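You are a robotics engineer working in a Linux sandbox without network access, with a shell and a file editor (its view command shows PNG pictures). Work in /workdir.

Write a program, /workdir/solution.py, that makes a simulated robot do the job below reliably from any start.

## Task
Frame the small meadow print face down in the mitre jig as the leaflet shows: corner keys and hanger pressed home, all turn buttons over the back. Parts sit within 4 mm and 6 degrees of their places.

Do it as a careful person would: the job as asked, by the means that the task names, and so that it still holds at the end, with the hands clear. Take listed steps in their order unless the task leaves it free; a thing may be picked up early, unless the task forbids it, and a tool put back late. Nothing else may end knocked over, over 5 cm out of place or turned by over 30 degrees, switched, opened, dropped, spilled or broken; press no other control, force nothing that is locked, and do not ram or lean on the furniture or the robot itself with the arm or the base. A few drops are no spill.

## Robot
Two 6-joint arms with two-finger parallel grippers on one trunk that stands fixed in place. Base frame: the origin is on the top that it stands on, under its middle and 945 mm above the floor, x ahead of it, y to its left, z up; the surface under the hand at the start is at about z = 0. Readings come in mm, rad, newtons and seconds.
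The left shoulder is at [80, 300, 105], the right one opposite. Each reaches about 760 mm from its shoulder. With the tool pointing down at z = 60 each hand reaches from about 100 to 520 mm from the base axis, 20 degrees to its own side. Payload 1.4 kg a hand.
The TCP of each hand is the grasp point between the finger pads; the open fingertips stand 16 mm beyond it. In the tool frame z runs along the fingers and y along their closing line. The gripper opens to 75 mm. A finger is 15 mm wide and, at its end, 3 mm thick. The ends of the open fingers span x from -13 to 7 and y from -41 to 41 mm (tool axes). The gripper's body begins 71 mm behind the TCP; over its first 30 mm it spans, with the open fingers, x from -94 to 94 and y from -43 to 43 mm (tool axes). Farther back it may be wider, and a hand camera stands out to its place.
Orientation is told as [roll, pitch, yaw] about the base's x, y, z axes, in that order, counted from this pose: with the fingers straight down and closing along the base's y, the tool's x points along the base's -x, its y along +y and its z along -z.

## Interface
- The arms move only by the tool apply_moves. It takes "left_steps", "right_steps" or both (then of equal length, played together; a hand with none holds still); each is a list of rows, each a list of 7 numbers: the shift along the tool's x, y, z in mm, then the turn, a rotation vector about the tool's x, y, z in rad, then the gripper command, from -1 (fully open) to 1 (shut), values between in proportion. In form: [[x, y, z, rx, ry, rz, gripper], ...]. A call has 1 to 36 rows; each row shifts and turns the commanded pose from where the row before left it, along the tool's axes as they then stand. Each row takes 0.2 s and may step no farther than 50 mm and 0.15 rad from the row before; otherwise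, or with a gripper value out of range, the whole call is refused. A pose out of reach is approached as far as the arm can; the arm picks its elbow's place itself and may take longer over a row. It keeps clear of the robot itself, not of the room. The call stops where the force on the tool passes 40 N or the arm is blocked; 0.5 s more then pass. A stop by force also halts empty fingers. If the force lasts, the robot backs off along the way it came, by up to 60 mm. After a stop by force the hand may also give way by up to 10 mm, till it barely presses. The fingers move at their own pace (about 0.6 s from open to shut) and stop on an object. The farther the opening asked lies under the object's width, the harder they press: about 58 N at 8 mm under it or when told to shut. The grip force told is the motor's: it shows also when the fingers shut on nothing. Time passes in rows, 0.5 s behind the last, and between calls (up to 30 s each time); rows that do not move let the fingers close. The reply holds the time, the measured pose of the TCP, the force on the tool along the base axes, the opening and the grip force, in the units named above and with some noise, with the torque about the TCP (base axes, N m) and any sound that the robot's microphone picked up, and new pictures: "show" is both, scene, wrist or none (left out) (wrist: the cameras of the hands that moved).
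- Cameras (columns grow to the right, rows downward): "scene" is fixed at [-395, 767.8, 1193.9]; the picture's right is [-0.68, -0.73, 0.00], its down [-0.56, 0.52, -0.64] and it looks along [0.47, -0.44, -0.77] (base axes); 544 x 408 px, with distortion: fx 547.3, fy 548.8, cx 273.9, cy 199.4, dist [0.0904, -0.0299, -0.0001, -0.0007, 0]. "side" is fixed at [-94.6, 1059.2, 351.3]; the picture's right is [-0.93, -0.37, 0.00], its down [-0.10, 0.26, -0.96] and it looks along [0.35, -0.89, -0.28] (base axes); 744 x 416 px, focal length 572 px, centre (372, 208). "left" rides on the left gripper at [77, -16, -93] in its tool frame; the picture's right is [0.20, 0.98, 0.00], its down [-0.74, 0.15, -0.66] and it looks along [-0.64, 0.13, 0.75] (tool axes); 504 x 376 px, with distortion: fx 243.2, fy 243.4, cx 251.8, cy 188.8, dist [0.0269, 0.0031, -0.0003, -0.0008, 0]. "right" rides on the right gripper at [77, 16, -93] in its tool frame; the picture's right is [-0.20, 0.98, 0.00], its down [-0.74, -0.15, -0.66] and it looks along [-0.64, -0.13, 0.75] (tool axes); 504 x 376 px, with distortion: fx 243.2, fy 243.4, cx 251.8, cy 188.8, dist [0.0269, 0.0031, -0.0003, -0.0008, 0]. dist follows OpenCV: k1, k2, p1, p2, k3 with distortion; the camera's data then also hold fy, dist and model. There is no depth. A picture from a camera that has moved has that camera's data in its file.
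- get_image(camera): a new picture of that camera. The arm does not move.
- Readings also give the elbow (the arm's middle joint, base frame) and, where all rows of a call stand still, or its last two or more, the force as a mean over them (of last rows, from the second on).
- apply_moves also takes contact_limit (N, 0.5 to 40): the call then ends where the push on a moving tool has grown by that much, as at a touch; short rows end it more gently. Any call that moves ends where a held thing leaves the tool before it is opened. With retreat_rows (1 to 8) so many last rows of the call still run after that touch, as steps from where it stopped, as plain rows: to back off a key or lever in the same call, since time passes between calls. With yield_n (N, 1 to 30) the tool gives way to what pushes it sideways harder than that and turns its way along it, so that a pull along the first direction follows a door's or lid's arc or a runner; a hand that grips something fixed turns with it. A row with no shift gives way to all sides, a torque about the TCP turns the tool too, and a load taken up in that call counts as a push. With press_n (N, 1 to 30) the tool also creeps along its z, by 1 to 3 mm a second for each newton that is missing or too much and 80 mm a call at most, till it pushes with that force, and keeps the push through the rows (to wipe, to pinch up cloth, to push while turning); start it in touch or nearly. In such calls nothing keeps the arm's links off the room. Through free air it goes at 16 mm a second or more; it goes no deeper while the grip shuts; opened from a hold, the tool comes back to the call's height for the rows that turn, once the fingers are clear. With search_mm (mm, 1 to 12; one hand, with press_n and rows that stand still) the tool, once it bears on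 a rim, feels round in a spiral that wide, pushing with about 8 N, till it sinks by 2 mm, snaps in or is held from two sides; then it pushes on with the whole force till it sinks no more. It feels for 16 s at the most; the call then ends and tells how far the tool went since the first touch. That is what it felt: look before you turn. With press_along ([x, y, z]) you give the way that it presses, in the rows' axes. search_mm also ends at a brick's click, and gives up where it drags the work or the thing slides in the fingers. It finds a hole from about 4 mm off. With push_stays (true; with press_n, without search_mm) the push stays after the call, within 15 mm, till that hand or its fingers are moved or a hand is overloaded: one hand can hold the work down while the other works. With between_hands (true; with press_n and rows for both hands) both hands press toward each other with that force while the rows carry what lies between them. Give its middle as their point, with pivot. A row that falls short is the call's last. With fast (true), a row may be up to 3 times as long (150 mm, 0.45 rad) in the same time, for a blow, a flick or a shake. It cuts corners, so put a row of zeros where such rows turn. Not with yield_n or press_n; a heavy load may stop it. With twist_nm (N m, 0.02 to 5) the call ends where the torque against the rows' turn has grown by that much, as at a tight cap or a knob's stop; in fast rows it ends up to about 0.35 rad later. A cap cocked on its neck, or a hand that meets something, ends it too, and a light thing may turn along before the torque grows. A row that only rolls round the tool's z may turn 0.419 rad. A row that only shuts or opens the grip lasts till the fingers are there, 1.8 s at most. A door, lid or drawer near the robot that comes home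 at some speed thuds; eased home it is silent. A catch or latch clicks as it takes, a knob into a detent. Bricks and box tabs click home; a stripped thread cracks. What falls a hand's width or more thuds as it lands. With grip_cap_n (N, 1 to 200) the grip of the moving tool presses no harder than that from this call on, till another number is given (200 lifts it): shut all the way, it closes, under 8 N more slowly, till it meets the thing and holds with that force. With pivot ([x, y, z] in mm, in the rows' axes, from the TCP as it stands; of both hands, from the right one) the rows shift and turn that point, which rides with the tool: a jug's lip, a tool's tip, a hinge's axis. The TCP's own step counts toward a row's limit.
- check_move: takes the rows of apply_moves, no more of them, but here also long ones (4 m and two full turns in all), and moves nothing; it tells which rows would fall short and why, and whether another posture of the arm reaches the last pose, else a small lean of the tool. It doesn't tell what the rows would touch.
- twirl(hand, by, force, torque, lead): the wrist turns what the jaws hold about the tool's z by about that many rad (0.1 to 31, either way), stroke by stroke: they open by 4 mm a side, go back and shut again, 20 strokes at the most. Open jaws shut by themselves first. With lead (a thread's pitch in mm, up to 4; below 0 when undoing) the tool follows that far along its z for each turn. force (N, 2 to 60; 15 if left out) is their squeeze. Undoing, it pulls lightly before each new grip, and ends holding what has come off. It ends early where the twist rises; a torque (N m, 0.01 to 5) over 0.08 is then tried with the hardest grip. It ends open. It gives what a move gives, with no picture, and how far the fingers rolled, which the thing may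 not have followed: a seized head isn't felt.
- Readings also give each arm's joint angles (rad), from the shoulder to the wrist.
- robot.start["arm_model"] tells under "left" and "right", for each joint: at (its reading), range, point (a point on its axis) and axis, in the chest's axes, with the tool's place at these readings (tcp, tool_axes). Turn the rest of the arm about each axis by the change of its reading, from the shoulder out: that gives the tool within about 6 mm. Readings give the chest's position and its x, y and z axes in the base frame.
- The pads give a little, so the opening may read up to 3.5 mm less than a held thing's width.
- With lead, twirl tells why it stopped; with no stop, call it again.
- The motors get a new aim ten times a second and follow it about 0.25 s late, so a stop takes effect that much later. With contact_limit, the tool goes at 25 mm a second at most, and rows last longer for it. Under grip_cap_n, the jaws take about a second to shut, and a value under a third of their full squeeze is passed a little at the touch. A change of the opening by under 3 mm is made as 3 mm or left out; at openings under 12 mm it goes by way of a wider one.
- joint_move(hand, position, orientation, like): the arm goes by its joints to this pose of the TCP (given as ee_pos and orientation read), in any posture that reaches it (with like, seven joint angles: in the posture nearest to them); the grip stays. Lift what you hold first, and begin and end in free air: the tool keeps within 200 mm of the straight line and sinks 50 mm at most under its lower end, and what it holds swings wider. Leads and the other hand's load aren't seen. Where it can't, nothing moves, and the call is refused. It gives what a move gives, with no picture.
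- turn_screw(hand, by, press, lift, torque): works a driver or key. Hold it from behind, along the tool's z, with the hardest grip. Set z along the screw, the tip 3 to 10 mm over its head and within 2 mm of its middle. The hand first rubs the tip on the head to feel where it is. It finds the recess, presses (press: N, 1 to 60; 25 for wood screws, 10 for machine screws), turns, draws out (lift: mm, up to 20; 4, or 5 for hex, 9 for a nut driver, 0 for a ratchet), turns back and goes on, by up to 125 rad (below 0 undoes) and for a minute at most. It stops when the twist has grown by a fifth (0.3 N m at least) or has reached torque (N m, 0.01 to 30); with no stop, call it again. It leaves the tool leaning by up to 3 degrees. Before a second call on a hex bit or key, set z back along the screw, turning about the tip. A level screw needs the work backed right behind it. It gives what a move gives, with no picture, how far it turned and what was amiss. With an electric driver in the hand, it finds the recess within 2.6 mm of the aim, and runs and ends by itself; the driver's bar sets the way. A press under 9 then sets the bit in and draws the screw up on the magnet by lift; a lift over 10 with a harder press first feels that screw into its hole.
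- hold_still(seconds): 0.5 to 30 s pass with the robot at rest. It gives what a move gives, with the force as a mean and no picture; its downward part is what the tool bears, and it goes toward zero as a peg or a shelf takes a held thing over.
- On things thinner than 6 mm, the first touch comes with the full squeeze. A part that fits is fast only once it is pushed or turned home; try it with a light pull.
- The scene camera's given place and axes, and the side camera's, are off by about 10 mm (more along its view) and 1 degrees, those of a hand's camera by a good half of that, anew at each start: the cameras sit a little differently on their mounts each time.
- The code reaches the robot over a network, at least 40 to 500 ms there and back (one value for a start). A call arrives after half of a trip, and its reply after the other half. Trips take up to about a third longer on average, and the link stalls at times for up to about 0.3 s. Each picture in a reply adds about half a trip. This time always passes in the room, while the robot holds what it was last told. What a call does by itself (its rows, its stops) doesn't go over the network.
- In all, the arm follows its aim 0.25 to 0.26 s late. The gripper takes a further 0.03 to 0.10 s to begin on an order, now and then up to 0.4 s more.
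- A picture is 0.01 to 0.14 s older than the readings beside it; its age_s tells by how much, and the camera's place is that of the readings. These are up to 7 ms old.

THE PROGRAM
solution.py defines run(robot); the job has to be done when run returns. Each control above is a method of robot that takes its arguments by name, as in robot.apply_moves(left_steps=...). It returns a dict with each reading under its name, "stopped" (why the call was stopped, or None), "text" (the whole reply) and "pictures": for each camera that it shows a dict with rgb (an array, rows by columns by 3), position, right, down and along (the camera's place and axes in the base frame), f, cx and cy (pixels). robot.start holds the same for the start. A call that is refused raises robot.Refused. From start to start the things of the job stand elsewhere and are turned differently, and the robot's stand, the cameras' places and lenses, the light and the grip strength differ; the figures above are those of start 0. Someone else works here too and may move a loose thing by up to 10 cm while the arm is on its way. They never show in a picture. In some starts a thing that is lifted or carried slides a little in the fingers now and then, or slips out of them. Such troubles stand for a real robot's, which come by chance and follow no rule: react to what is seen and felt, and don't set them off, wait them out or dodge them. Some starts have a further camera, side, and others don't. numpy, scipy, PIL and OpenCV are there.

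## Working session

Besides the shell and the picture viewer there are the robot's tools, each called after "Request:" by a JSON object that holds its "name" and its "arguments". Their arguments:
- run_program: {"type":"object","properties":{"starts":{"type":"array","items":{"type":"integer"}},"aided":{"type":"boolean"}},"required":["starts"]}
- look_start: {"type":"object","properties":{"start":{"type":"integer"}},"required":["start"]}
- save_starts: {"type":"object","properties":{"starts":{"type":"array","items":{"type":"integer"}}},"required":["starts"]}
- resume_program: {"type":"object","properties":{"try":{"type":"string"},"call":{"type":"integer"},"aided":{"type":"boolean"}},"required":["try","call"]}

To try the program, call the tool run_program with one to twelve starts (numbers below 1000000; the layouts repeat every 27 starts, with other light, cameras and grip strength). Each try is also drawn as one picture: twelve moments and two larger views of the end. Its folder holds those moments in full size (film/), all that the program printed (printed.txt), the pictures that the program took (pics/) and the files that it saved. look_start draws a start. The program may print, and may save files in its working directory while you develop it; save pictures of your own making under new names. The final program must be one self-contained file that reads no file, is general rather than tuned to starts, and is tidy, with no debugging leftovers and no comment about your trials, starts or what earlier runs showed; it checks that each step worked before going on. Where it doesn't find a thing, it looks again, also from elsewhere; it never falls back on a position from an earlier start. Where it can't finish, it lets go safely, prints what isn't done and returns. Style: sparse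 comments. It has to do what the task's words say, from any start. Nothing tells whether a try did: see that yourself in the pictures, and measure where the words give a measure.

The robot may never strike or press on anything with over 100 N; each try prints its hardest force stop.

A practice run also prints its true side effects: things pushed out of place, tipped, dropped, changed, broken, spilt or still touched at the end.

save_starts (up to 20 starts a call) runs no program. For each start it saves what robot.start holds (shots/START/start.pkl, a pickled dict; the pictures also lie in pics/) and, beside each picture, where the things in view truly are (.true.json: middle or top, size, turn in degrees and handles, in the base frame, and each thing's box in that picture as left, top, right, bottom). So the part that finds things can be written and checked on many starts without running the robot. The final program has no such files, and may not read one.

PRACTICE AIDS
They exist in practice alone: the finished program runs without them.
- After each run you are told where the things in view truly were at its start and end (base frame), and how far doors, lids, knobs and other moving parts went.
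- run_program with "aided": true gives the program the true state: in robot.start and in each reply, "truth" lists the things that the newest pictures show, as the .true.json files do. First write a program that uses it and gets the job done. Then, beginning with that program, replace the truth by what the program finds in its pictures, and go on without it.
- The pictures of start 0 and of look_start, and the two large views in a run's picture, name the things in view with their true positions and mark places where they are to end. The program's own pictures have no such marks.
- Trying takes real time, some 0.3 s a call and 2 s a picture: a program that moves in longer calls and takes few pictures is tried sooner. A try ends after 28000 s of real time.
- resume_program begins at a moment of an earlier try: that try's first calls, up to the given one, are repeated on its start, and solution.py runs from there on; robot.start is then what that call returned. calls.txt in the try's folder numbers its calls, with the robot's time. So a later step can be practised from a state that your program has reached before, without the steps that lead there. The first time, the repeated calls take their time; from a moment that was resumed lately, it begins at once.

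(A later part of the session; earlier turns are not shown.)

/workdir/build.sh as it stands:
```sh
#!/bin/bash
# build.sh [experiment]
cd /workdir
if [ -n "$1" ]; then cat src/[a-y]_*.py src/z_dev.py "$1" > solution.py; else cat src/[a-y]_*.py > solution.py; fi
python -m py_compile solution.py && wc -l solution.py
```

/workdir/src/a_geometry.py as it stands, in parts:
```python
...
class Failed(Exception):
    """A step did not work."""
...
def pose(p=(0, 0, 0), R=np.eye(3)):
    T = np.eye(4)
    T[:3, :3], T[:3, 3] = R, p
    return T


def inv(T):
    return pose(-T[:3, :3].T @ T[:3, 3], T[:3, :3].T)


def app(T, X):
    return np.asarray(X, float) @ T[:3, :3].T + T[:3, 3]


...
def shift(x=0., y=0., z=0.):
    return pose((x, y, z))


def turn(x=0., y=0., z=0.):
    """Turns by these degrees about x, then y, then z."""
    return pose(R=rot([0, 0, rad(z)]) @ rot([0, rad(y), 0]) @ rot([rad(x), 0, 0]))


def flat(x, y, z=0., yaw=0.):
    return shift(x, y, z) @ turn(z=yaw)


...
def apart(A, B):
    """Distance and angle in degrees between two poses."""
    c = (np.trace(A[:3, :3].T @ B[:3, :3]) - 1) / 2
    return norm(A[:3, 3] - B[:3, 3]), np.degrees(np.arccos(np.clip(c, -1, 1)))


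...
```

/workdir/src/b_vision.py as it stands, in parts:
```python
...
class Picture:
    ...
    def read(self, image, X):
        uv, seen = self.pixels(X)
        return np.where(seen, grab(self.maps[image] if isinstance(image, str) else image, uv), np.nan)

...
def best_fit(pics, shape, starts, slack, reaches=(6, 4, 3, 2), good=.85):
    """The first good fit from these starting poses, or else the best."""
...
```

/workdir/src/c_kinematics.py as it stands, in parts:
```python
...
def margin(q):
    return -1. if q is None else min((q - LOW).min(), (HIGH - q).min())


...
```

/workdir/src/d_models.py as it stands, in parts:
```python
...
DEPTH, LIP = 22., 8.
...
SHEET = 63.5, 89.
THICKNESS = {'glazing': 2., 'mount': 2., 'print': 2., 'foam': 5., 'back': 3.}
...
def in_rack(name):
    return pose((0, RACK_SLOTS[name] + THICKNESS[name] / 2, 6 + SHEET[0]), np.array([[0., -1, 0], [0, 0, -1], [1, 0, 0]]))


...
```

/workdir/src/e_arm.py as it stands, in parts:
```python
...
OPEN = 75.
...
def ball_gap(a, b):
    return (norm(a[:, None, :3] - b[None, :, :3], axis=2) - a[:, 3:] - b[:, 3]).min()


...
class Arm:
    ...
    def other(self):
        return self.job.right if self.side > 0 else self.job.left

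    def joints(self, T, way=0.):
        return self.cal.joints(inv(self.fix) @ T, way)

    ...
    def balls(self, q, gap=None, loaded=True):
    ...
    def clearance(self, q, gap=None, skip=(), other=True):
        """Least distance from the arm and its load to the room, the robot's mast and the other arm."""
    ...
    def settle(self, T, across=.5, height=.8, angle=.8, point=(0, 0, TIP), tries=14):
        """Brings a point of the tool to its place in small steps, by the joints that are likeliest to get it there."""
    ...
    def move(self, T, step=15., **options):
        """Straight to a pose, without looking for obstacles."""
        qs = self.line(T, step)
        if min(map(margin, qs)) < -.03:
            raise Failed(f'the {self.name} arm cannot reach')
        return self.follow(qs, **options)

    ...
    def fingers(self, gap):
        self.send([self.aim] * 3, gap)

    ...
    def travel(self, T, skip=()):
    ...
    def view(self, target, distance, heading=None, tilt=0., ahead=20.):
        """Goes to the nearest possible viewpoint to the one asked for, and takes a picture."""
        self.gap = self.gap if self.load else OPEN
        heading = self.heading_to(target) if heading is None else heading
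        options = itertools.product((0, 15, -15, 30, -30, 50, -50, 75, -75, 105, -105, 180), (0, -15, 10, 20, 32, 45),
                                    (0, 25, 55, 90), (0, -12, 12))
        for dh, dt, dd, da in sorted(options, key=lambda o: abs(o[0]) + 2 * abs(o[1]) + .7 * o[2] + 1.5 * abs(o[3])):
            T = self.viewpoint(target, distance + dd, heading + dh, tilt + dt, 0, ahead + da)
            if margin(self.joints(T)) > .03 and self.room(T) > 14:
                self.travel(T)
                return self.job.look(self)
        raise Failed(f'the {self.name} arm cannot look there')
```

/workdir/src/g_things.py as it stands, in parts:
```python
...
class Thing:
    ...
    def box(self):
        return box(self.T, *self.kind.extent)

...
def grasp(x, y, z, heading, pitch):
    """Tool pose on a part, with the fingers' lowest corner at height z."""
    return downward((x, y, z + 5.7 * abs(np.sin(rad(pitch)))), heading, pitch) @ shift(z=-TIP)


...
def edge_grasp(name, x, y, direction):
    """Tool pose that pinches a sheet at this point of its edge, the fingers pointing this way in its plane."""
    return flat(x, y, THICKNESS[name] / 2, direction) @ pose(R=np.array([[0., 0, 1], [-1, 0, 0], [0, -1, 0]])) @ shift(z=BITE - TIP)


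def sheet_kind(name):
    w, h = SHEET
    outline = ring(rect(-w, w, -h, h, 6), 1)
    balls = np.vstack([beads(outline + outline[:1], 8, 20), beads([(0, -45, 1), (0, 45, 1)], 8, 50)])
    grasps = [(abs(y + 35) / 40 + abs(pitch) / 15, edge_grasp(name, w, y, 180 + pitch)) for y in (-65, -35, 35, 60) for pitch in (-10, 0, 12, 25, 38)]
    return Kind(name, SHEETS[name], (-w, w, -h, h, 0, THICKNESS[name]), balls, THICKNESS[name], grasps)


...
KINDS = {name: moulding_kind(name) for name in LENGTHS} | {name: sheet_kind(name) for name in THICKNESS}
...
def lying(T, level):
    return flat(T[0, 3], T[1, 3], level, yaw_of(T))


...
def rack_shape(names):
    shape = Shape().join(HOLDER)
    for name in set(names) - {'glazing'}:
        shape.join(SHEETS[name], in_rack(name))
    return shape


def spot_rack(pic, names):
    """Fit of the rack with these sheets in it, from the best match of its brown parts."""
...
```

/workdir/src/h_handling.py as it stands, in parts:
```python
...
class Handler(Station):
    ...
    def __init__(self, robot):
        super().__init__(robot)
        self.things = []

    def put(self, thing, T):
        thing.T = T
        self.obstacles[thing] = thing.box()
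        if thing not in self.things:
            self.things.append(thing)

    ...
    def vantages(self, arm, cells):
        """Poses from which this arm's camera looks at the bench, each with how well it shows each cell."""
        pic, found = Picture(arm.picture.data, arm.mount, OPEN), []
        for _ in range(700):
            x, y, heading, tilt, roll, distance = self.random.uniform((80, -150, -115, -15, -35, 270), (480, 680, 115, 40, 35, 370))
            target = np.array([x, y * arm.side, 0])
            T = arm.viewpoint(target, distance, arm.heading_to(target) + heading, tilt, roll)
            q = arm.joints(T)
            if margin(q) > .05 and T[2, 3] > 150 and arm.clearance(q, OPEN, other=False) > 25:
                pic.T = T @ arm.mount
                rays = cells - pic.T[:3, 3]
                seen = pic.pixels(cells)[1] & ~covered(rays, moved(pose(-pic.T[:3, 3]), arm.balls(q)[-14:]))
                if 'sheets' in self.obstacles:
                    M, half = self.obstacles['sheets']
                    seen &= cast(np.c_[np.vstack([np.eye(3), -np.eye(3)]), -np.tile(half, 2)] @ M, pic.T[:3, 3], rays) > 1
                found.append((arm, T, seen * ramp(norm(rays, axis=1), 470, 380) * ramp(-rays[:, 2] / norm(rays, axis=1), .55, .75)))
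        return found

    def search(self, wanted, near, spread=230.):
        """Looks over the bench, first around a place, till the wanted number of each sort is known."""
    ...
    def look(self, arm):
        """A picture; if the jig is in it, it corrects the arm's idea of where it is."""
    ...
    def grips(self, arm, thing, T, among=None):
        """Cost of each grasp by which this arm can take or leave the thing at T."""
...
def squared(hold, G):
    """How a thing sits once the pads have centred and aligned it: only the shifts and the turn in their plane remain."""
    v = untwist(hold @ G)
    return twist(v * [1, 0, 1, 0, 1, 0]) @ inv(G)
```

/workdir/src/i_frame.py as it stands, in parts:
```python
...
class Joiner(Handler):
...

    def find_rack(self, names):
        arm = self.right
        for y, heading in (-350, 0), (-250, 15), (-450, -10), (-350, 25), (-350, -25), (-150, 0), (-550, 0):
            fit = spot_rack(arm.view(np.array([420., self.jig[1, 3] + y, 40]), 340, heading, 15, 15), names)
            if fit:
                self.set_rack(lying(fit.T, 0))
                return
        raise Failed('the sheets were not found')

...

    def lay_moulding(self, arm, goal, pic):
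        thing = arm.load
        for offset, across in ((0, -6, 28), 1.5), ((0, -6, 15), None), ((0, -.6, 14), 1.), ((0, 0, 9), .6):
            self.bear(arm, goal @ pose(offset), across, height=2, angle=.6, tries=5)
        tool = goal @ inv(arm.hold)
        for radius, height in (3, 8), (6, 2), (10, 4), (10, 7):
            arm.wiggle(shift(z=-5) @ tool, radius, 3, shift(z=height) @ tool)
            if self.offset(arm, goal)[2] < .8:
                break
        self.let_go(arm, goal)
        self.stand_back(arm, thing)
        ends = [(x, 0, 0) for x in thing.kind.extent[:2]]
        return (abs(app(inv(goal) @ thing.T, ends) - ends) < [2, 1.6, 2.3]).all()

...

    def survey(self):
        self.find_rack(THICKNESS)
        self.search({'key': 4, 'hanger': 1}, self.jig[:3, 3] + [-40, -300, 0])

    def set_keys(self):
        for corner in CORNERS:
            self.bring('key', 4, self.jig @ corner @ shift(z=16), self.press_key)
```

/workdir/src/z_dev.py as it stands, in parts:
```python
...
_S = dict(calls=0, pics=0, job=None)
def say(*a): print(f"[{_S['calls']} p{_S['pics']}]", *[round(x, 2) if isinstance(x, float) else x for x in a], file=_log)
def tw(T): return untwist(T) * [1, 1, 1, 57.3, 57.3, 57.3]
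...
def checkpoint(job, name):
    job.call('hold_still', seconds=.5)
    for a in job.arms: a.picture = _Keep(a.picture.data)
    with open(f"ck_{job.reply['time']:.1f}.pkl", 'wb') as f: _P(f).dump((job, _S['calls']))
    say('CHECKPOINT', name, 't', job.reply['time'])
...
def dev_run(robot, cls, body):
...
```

```bash
cd /workdir; python - <<'E'
s=open('src/g_things.py').read()
s=s.replace("for y in (-65, -35, 35, 60) for pitch in (-10, 0, 12, 25, 38)]","for y in (-65, -35, -22) for pitch in (0, 12, 22, 30, 38)]")
open('src/g_things.py','w').write(s)

s=open('src/i_frame.py').read()
a=s.index("    def find_rack("); b=s.index("    def lay_moulding(")
s=s[:a]+s[b:]
a=s.index("    def survey("); b=s.index("    def set_keys(")
s=s[:a]+s[b:]
s=s.replace('''    def set_keys(self):
''','''    def set_keys(self):
        self.search({'key': 4, 'hanger': 1}, self.jig[:3, 3] + [-40, -300, 0])
''')
open('src/i_frame.py','w').write(s)

s=open('src/e_arm.py').read()
s=s.replace("and self.room(T) > 14:","and self.room(T, other=self.other.load is not None) > 14:")
open('src/e_arm.py','w').write(s)

s=open('src/h_handling.py').read()
s=s.replace('''                if 'sheets' in self.obstacles:
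                    M, half = self.obstacles['sheets']
''','''                if self.racked:
                    M, half = box(self.rack, -90, 90, -82, 78, 0, 134)
''').replace("        self.things = []\n","        self.things, self.rack, self.racked = [], None, {}\n")
open('src/h_handling.py','w').write(s)
E
cat > src/j_sheets.py <<'E'
# ---------------------------------------------------------------- the sheets

class Stacker(Joiner):
    """The right hand draws each sheet from the rack and passes it to the left, which lays it in like a lid."""

    def find_rack(self):
        self.racked = self.racked or {name: Thing(KINDS[name], None) for name in THICKNESS}
        for y, heading in (-350, 0), (-250, 15), (-450, -10), (-350, 25), (-350, -25), (-150, 0), (-550, 0):
            fit = spot_rack(self.right.view(np.array([420., self.jig[1, 3] + y, 40]), 340, heading, 15, 15), self.racked)
            if fit:
                return self.set_rack(lying(fit.T, 0))
        raise Failed('the sheets were not found')

    def set_rack(self, T):
        self.rack = T
        self.obstacles.pop('unseen', None)
        self.obstacles['holder'] = box(T, -60, 60, -95, 95, 0, 26)
        for name, thing in self.racked.items():
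            self.put(thing, T @ in_rack(name))

    def draw(self, name):
        """Takes a sheet out of the rack; gives the grasp."""
        arm, thing = self.right, self.racked[name]
        for _ in range(6):
            costs = self.grips(arm, thing, thing.T)
            costs = {i: cost for i, cost in costs.items() if margin(arm.joints(shift(z=50) @ thing.T @ thing.kind.grasps[i][1])) > .02}
            if not costs:
                raise Failed(f'the {name} is out of reach')
            G = thing.kind.grasps[min(costs, key=costs.get)][1]
            say('draw', name, min(costs, key=costs.get), costs)
            arm.gap = OPEN
            arm.travel(shift(z=50) @ thing.T @ G)
            starts = [self.rack @ shift(x, y) for y in (0, -5, 5) for x in (0, -7, 7)]
            fit = best_fit([self.look(arm)], rack_shape(self.racked), starts, [4, 4, 2, .4, .4, 1.5], (8, 6, 4, 3, 2), .75)
            say('rack', fit.share, fit.count, tw(inv(self.rack) @ fit.T))
            if fit.share < .4:
                self.find_rack()
                continue
            self.set_rack(lying(fit.T, fit.T[2, 3] / 2))
            goal = thing.T @ G
            arm.gap = 26
            arm.move(shift(z=20) @ goal)
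            arm.settle(shift(z=20) @ goal, 1.5, 3, 1.5, tries=4)
            arm.move(goal, 8)
            arm.settle(goal, 1, 1, 1.5, tries=4)
            if apart(arm.T, goal)[0] < 4:
                hold = inv(arm.T) @ thing.T
                arm.fingers(0)
                say('grip', arm.opening, tw(inv(goal) @ arm.T))
                if self.pinches(arm, thing):
                    arm.load, arm.hold = thing, squared(hold, G)
                    arm.move(shift(z=50) @ goal, 8)
                    del self.racked[name], self.obstacles[thing]
                    return
                arm.fingers(26)
            arm.move(shift(z=50) @ goal)
            self.find_rack()
        raise Failed(f'the {name} could not be taken')

    def pinches(self, arm, thing):
        return .4 < arm.opening < thing.kind.width + 1.5

    def hand_over(self, G):
        giver, taker = self.right, self.left
        thing, options = giver.load, []
        for _ in range(600):
            x, y, z, yaw, pitch, roll = self.random.uniform((280, -150, 200, -80, 0, 25), (380, 100, 280, -20, 40, 60))
            S = flat(x, y, z, yaw) @ turn(roll, pitch) @ pose(R=in_rack('back')[:3, :3])
            qs = [arm.joints(T @ shift(z=back)) for arm, T in ((giver, S @ inv(giver.hold)), (taker, S @ G)) for back in (0, -45)]
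            if min(map(margin, qs)) > .15:
                room = min(giver.clearance(qs[0], other=False), taker.clearance(qs[2], 30, other=False),
                           ball_gap(giver.balls(qs[0], loaded=False), taker.balls(qs[2], 30)) + 10)
                options.append((min(room, 25) + 20 * min(min(map(margin, qs)), .35) - abs(y - self.jig[1, 3]) / 100, S))
        S = max(options, key=lambda option: option[0])[1]
        say('handover', max(o[0] for o in options), S[:3, 3])
        giver.travel(S @ inv(giver.hold))
        goal = giver.T @ giver.hold @ G
        taker.gap = 30
        taker.travel(goal @ shift(z=-50))
        taker.move(goal, 10)
        taker.settle(goal, 1, 1, 1, tries=5)
        hold = inv(taker.T) @ giver.T @ giver.hold
        taker.fingers(0)
        say('taken', taker.opening, giver.opening, tw(inv(goal) @ taker.T), taker.force, giver.force)
        if not self.pinches(taker, thing):
            raise Failed(f'the {thing.kind.name} was not handed over')
        giver.fingers(30)
        giver.load, taker.load, taker.hold = None, thing, squared(hold, G)
        giver.move(giver.T @ shift(z=-45))

    def hinged(self, level, angle, gap=0., height=0.):
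        """Pose of a sheet that leans with its right edge on this level, so far from the rebate's wall."""
        return self.jig @ shift(0, gap - 90.5, level + height) @ turn(x=angle) @ shift(y=SHEET[1])

    def measure_sheet(self, edge):
        """The right hand looks how the sheet sits in the left."""
        arm = self.left
        pic = self.right.view(edge + [0, 20, 0], 190, 75, 10)
        T = arm.T @ arm.hold
        fit = best_fit([pic], arm.load.kind.shape, [T @ shift(x, y) for x in (0, -3, 3) for y in (0, -3, 3)], [3, 3, 2, 1, 1, 1], (8, 6, 4, 3, 2), .8)
        say('sheet', fit.share, fit.count, tw(inv(T) @ fit.T))
        return fit

    def lay_sheet(self, name, level):
        arm = self.left
        G = edge_grasp(name, 24, SHEET[1], -82)
        self.draw(name)
        self.hand_over(G)
        checkpoint(self, 'handed ' + name)
        self.lay_in(name, level)

    def lay_in(self, name, level):
        arm, thing = self.left, self.left.load
        hover = self.hinged(DEPTH, 22, 8, 24)
        arm.travel(hover @ inv(arm.hold))
        fit = self.measure_sheet(app(hover, (0, -SHEET[1], 0)))
        if fit.share > .5:
            arm.hold = inv(arm.T) @ fit.T
        checkpoint(self, 'hover ' + name)
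E
cat > dev/x5.py <<'E'
def body(job):
    _S['most'] = 24
    job.__class__ = Stacker
    if 'sheets' in job.obstacles:
        del job.obstacles['sheets']; job.racked = {name: Thing(KINDS[name], None) for name in THICKNESS}; job.set_rack(job.rack)
    job.lay_sheet('glazing', LIP)
    job.right.view(job.jig[:3,3], 260, 40, 10)
    job.right.view(job.jig[:3,3]+[0,0,50], 220, 100, 25)
def run(robot): dev_run(robot, Stacker, body)
E
./build.sh dev/x5.py; tail -1 runs/017_start10/calls.txt
```

```text
1703 solution.py
395 612.8 s hold_still
```

```bash
cd /workdir; ls; ls src dev tools; wc -l src/*; cat build.sh; cat dev/x5.py
```

```text
__pycache__
build.sh
dev
pics
runs
shots
solution.py
src
start0
tmp
tools
dev:
base.py
e1.py
e2.py
e3.py
e4.py
jigcal.py
kincal.py
kincal2.py
kincal3.py
vis0.py
x1.py
x2.py
x3.py
x4.py
x5.py

src:
a_geometry.py
b_vision.py
c_kinematics.py
d_models.py
e_arm.py
f_job.py
g_things.py
h_handling.py
i_frame.py
j_sheets.py
z_dev.py

tools:
fake.py
geo.py
lib.py
sheet.py
show.py
  104 src/a_geometry.py
  295 src/b_vision.py
   98 src/c_kinematics.py
   75 src/d_models.py
  334 src/e_arm.py
  109 src/f_job.py
  162 src/g_things.py
  269 src/h_handling.py
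   73 src/i_frame.py
  119 src/j_sheets.py
   56 src/z_dev.py
 1694 total
#!/bin/bash
# build.sh [experiment]
cd /workdir
if [ -n "$1" ]; then cat src/[a-y]_*.py src/z_dev.py "$1" > solution.py; else cat src/[a-y]_*.py > solution.py; fi
python -m py_compile solution.py && wc -l solution.py
def body(job):
    _S['most'] = 24
    job.__class__ = Stacker
    if 'sheets' in job.obstacles:
        del job.obstacles['sheets']; job.racked = {name: Thing(KINDS[name], None) for name in THICKNESS}; job.set_rack(job.rack)
    job.lay_sheet('glazing', LIP)
    job.right.view(job.jig[:3,3], 260, 40, 10)
    job.right.view(job.jig[:3,3]+[0,0,50], 220, 100, 25)
def run(robot): dev_run(robot, Stacker, body)
```

```bash
cd /workdir; cat src/a_geometry.py src/d_models.py src/j_sheets.py
```

```text
"""Frames the small meadow print face down in the mitre jig, as the leaflet shows.

Lengths are in mm, poses are 4 x 4 matrices in the base frame with z = 0 on the bench.
"""
import itertools

import cv2
import numpy as np
from scipy.spatial import ConvexHull
from scipy.spatial.transform import Rotation

# ---------------------------------------------------------------- geometry

norm = np.linalg.norm
rad = np.radians
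DOWN = np.diag([-1., 1., -1.])
UP = np.array([0., 0., 1.])


class Failed(Exception):
    """A step did not work."""


def rot(v):
    return cv2.Rodrigues(np.array(v, float))[0]


def rotvec(R):
    return Rotation.from_matrix(R).as_rotvec()


def pose(p=(0, 0, 0), R=np.eye(3)):
    T = np.eye(4)
    T[:3, :3], T[:3, 3] = R, p
    return T


def inv(T):
    return pose(-T[:3, :3].T @ T[:3, 3], T[:3, :3].T)


def app(T, X):
    return np.asarray(X, float) @ T[:3, :3].T + T[:3, 3]


def twist(v):
    return pose(v[:3], rot(v[3:]))


def untwist(T):
    return np.r_[T[:3, 3], rotvec(T[:3, :3])]


def shift(x=0., y=0., z=0.):
    return pose((x, y, z))


def turn(x=0., y=0., z=0.):
    """Turns by these degrees about x, then y, then z."""
    return pose(R=rot([0, 0, rad(z)]) @ rot([0, rad(y), 0]) @ rot([rad(x), 0, 0]))


def flat(x, y, z=0., yaw=0.):
    return shift(x, y, z) @ turn(z=yaw)


def yaw_of(T):
    return np.degrees(np.arctan2(T[1, 0], T[0, 0]))


def wrap(a, period=360.):
    return (a + period / 2) % period - period / 2


def downward(p, yaw=0., pitch=0., roll=0.):
    """Tool pose with the fingers down; pitch swings them away from the camera's side."""
    return pose(p) @ turn(roll, -pitch, yaw) @ pose(R=DOWN)


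def blend(A, B, t):
    return pose(A[:3, 3] + t * (B[:3, 3] - A[:3, 3]), A[:3, :3] @ rot(t * rotvec(A[:3, :3].T @ B[:3, :3])))


def apart(A, B):
    """Distance and angle in degrees between two poses."""
    c = (np.trace(A[:3, :3].T @ B[:3, :3]) - 1) / 2
    return norm(A[:3, 3] - B[:3, 3]), np.degrees(np.arccos(np.clip(c, -1, 1)))


def ramp(x, a, b):
    return np.clip((x - a) / (b - a), 0, 1)


def robust_fit(fun, x, scale, prior, iters=3, weights=1.):
    """Gauss-Newton with Cauchy weights and a prior around zero; gives x, residuals, information."""
    for _ in range(iters):
        r = fun(x)
        J = np.stack([(fun(x + e) - r) / 1e-4 for e in np.eye(len(x)) * 1e-4], 1)
        w = weights / (1 + (r / scale) ** 2)
        H = J.T @ (J * w[:, None])
        x = x - np.linalg.solve(H + np.diag(1 / prior ** 2), J.T @ (w * r) + x / prior ** 2)
    return x, fun(x), H


# ---------------------------------------------------------------- the kit

JIG_LEVEL = 12.
PLATE_TOP = 5.1
DEPTH, LIP = 22., 8.
LENGTHS = {'short': 178., 'long': 229.}
PIVOTS = {'short': (0.,), 'long': (-40., 40.)}
SIDES = {'right': ('short', flat(0, -99.5, 0, 0)), 'far': ('long', flat(74, 0, 0, 90)),
         'near': ('long', flat(-74, 0, 0, -90)), 'left': ('short', flat(0, 99.5, 0, 180))}
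SHEET = 63.5, 89.
THICKNESS = {'glazing': 2., 'mount': 2., 'print': 2., 'foam': 5., 'back': 3.}
RACK_SLOTS = {'print': 72.9, 'glazing': 36.9, 'foam': -.5, 'mount': -35.5, 'back': -71.8}
CORNERS = [flat(a * 74.6, b * 100.1, 0, -45 * a * b) for a in (1, -1) for b in (1, -1)]


def jig_shape():
    """Origin on the jig's floor, x along its arrow."""
    plate = (-58.6, 58.6, -84.05, 84.05)
    shape = Shape().add('blue', *prism(rect(*plate), 0, 1.6), ring(rect(*plate, 3.3), PLATE_TOP))
    for a, b in itertools.product((1, -1), repeat=2):
        for r in (a * 89.5, a * 103.5, b * 70, b * 129), (a * 44.5, a * 89.5, b * 115, b * 129):
            shape.add('blue', *prism(rect(*r), 0, 6.8), ring(rect(*r, 3.2), 10))
    for part in [(29.1, 0), (-3.4, 29.3), (-3.4, -29.3)], rect(-29.05, -3.4, -9.85, 9.85):
        shape.add('yellow', *prism(part, PLATE_TOP, PLATE_TOP + .1))
    return shape


def mitred(kind, y0, y1):
    half = LENGTHS[kind] / 2 - 15
    return [(y0 - half, y0), (half - y0, y0), (half - y1, y1), (y1 - half, y1)]


def moulding_shape(kind, buttons=True):
    """Origin under its middle, y towards the rebate."""
    shape = Shape().add('wood', *prism(mitred(kind, -15, 9), 0, DEPTH)).add('wood', *prism(mitred(kind, 9, 15), 0, LIP))
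    for x in PIVOTS[kind] if buttons else ():
        shape.join(BUTTON, shift(x, 2, DEPTH))
    return shape


def key_shape():
    """Origin under its middle, x along it."""
    shape = Shape()
    for a in (1, -1):
        shape.add('yellow', ring([(0, -2), (a * 8.8, -4.2), (a * 8.8, 4.2), (0, 2)], 0),
                  *prism([(0, -3.1), (a * 10, -5.5), (a * 10, 5.5), (0, 3.1)], 3, 16))
    return shape


def sheet_shape(name):
    """Origin in the middle of its face, x towards its top, z through it to its back."""
    w, h = SHEET
    parts = [(-w, w, -h, h)] if name != 'mount' else [(-w, w, 66, h), (-w, w, -h, -66), (41.3, w, -66, 66), (-w, -41.3, -66, 66)]
    shape = Shape()
    for part in parts:
        shape.add(name, *prism(rect(*part), 0, THICKNESS[name]))
    return shape


def in_rack(name):
    return pose((0, RACK_SLOTS[name] + THICKNESS[name] / 2, 6 + SHEET[0]), np.array([[0., -1, 0], [0, 0, -1], [1, 0, 0]]))


JIG = jig_shape()
BUTTON = Shape().add('yellow', *prism(rect(-4.5, 20, -4.9, 4.9), 0, 2)).add('yellow', *prism(rect(8, 20, -1.5, 1.5), 2, 12))
MOULDINGS = {kind: moulding_shape(kind) for kind in LENGTHS}
KEY = key_shape()
KEY_SLOT = Shape()
for end in 10.2, -10.2:
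    KEY_SLOT.add('slot', *prism([(0, -3.4), (end, -5.75), (end, 5.75), (0, 3.4)], DEPTH, DEPTH + .1))
HOLDER = Shape().add('holder', *prism(rect(-60, 60, -94.5, 94.5), 0, 26))
SHEETS = {name: sheet_shape(name) for name in THICKNESS}
HANGER = Shape().add('yellow', *prism(circle(9), 0, 9)).add('yellow', *prism(rect(5, 28, -7, 7), 7.5, 9))


# ---------------------------------------------------------------- the sheets

class Stacker(Joiner):
    """The right hand draws each sheet from the rack and passes it to the left, which lays it in like a lid."""

    def find_rack(self):
        self.racked = self.racked or {name: Thing(KINDS[name], None) for name in THICKNESS}
        for y, heading in (-350, 0), (-250, 15), (-450, -10), (-350, 25), (-350, -25), (-150, 0), (-550, 0):
            fit = spot_rack(self.right.view(np.array([420., self.jig[1, 3] + y, 40]), 340, heading, 15, 15), self.racked)
            if fit:
                return self.set_rack(lying(fit.T, 0))
        raise Failed('the sheets were not found')

    def set_rack(self, T):
        self.rack = T
        self.obstacles.pop('unseen', None)
        self.obstacles['holder'] = box(T, -60, 60, -95, 95, 0, 26)
        for name, thing in self.racked.items():
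            self.put(thing, T @ in_rack(name))

    def draw(self, name):
        """Takes a sheet out of the rack; gives the grasp."""
        arm, thing = self.right, self.racked[name]
        for _ in range(6):
            costs = self.grips(arm, thing, thing.T)
            costs = {i: cost for i, cost in costs.items() if margin(arm.joints(shift(z=50) @ thing.T @ thing.kind.grasps[i][1])) > .02}
            if not costs:
                raise Failed(f'the {name} is out of reach')
            G = thing.kind.grasps[min(costs, key=costs.get)][1]
            say('draw', name, min(costs, key=costs.get), costs)
            arm.gap = OPEN
            arm.travel(shift(z=50) @ thing.T @ G)
            starts = [self.rack @ shift(x, y) for y in (0, -5, 5) for x in (0, -7, 7)]
            fit = best_fit([self.look(arm)], rack_shape(self.racked), starts, [4, 4, 2, .4, .4, 1.5], (8, 6, 4, 3, 2), .75)
            say('rack', fit.share, fit.count, tw(inv(self.rack) @ fit.T))
            if fit.share < .4:
                self.find_rack()
                continue
            self.set_rack(lying(fit.T, fit.T[2, 3] / 2))
            goal = thing.T @ G
            arm.gap = 26
            arm.move(shift(z=20) @ goal)
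            arm.settle(shift(z=20) @ goal, 1.5, 3, 1.5, tries=4)
            arm.move(goal, 8)
            arm.settle(goal, 1, 1, 1.5, tries=4)
            if apart(arm.T, goal)[0] < 4:
                hold = inv(arm.T) @ thing.T
                arm.fingers(0)
                say('grip', arm.opening, tw(inv(goal) @ arm.T))
                if self.pinches(arm, thing):
                    arm.load, arm.hold = thing, squared(hold, G)
                    arm.move(shift(z=50) @ goal, 8)
                    del self.racked[name], self.obstacles[thing]
                    return
                arm.fingers(26)
            arm.move(shift(z=50) @ goal)
            self.find_rack()
        raise Failed(f'the {name} could not be taken')

    def pinches(self, arm, thing):
        return .4 < arm.opening < thing.kind.width + 1.5

    def hand_over(self, G):
        giver, taker = self.right, self.left
        thing, options = giver.load, []
        for _ in range(600):
            x, y, z, yaw, pitch, roll = self.random.uniform((280, -150, 200, -80, 0, 25), (380, 100, 280, -20, 40, 60))
            S = flat(x, y, z, yaw) @ turn(roll, pitch) @ pose(R=in_rack('back')[:3, :3])
            qs = [arm.joints(T @ shift(z=back)) for arm, T in ((giver, S @ inv(giver.hold)), (taker, S @ G)) for back in (0, -45)]
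            if min(map(margin, qs)) > .15:
                room = min(giver.clearance(qs[0], other=False), taker.clearance(qs[2], 30, other=False),
                           ball_gap(giver.balls(qs[0], loaded=False), taker.balls(qs[2], 30)) + 10)
                options.append((min(room, 25) + 20 * min(min(map(margin, qs)), .35) - abs(y - self.jig[1, 3]) / 100, S))
        S = max(options, key=lambda option: option[0])[1]
        say('handover', max(o[0] for o in options), S[:3, 3])
        giver.travel(S @ inv(giver.hold))
        goal = giver.T @ giver.hold @ G
        taker.gap = 30
        taker.travel(goal @ shift(z=-50))
        taker.move(goal, 10)
        taker.settle(goal, 1, 1, 1, tries=5)
        hold = inv(taker.T) @ giver.T @ giver.hold
        taker.fingers(0)
        say('taken', taker.opening, giver.opening, tw(inv(goal) @ taker.T), taker.force, giver.force)
        if not self.pinches(taker, thing):
            raise Failed(f'the {thing.kind.name} was not handed over')
        giver.fingers(30)
        giver.load, taker.load, taker.hold = None, thing, squared(hold, G)
        giver.move(giver.T @ shift(z=-45))

    def hinged(self, level, angle, gap=0., height=0.):
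        """Pose of a sheet that leans with its right edge on this level, so far from the rebate's wall."""
        return self.jig @ shift(0, gap - 90.5, level + height) @ turn(x=angle) @ shift(y=SHEET[1])

    def measure_sheet(self, edge):
        """The right hand looks how the sheet sits in the left."""
        arm = self.left
        pic = self.right.view(edge + [0, 20, 0], 190, 75, 10)
        T = arm.T @ arm.hold
        fit = best_fit([pic], arm.load.kind.shape, [T @ shift(x, y) for x in (0, -3, 3) for y in (0, -3, 3)], [3, 3, 2, 1, 1, 1], (8, 6, 4, 3, 2), .8)
        say('sheet', fit.share, fit.count, tw(inv(T) @ fit.T))
        return fit

    def lay_sheet(self, name, level):
        arm = self.left
        G = edge_grasp(name, 24, SHEET[1], -82)
        self.draw(name)
        self.hand_over(G)
        checkpoint(self, 'handed ' + name)
        self.lay_in(name, level)

    def lay_in(self, name, level):
        arm, thing = self.left, self.left.load
        hover = self.hinged(DEPTH, 22, 8, 24)
        arm.travel(hover @ inv(arm.hold))
        fit = self.measure_sheet(app(hover, (0, -SHEET[1], 0)))
        if fit.share > .5:
            arm.hold = inv(arm.T) @ fit.T
        checkpoint(self, 'hover ' + name)
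```

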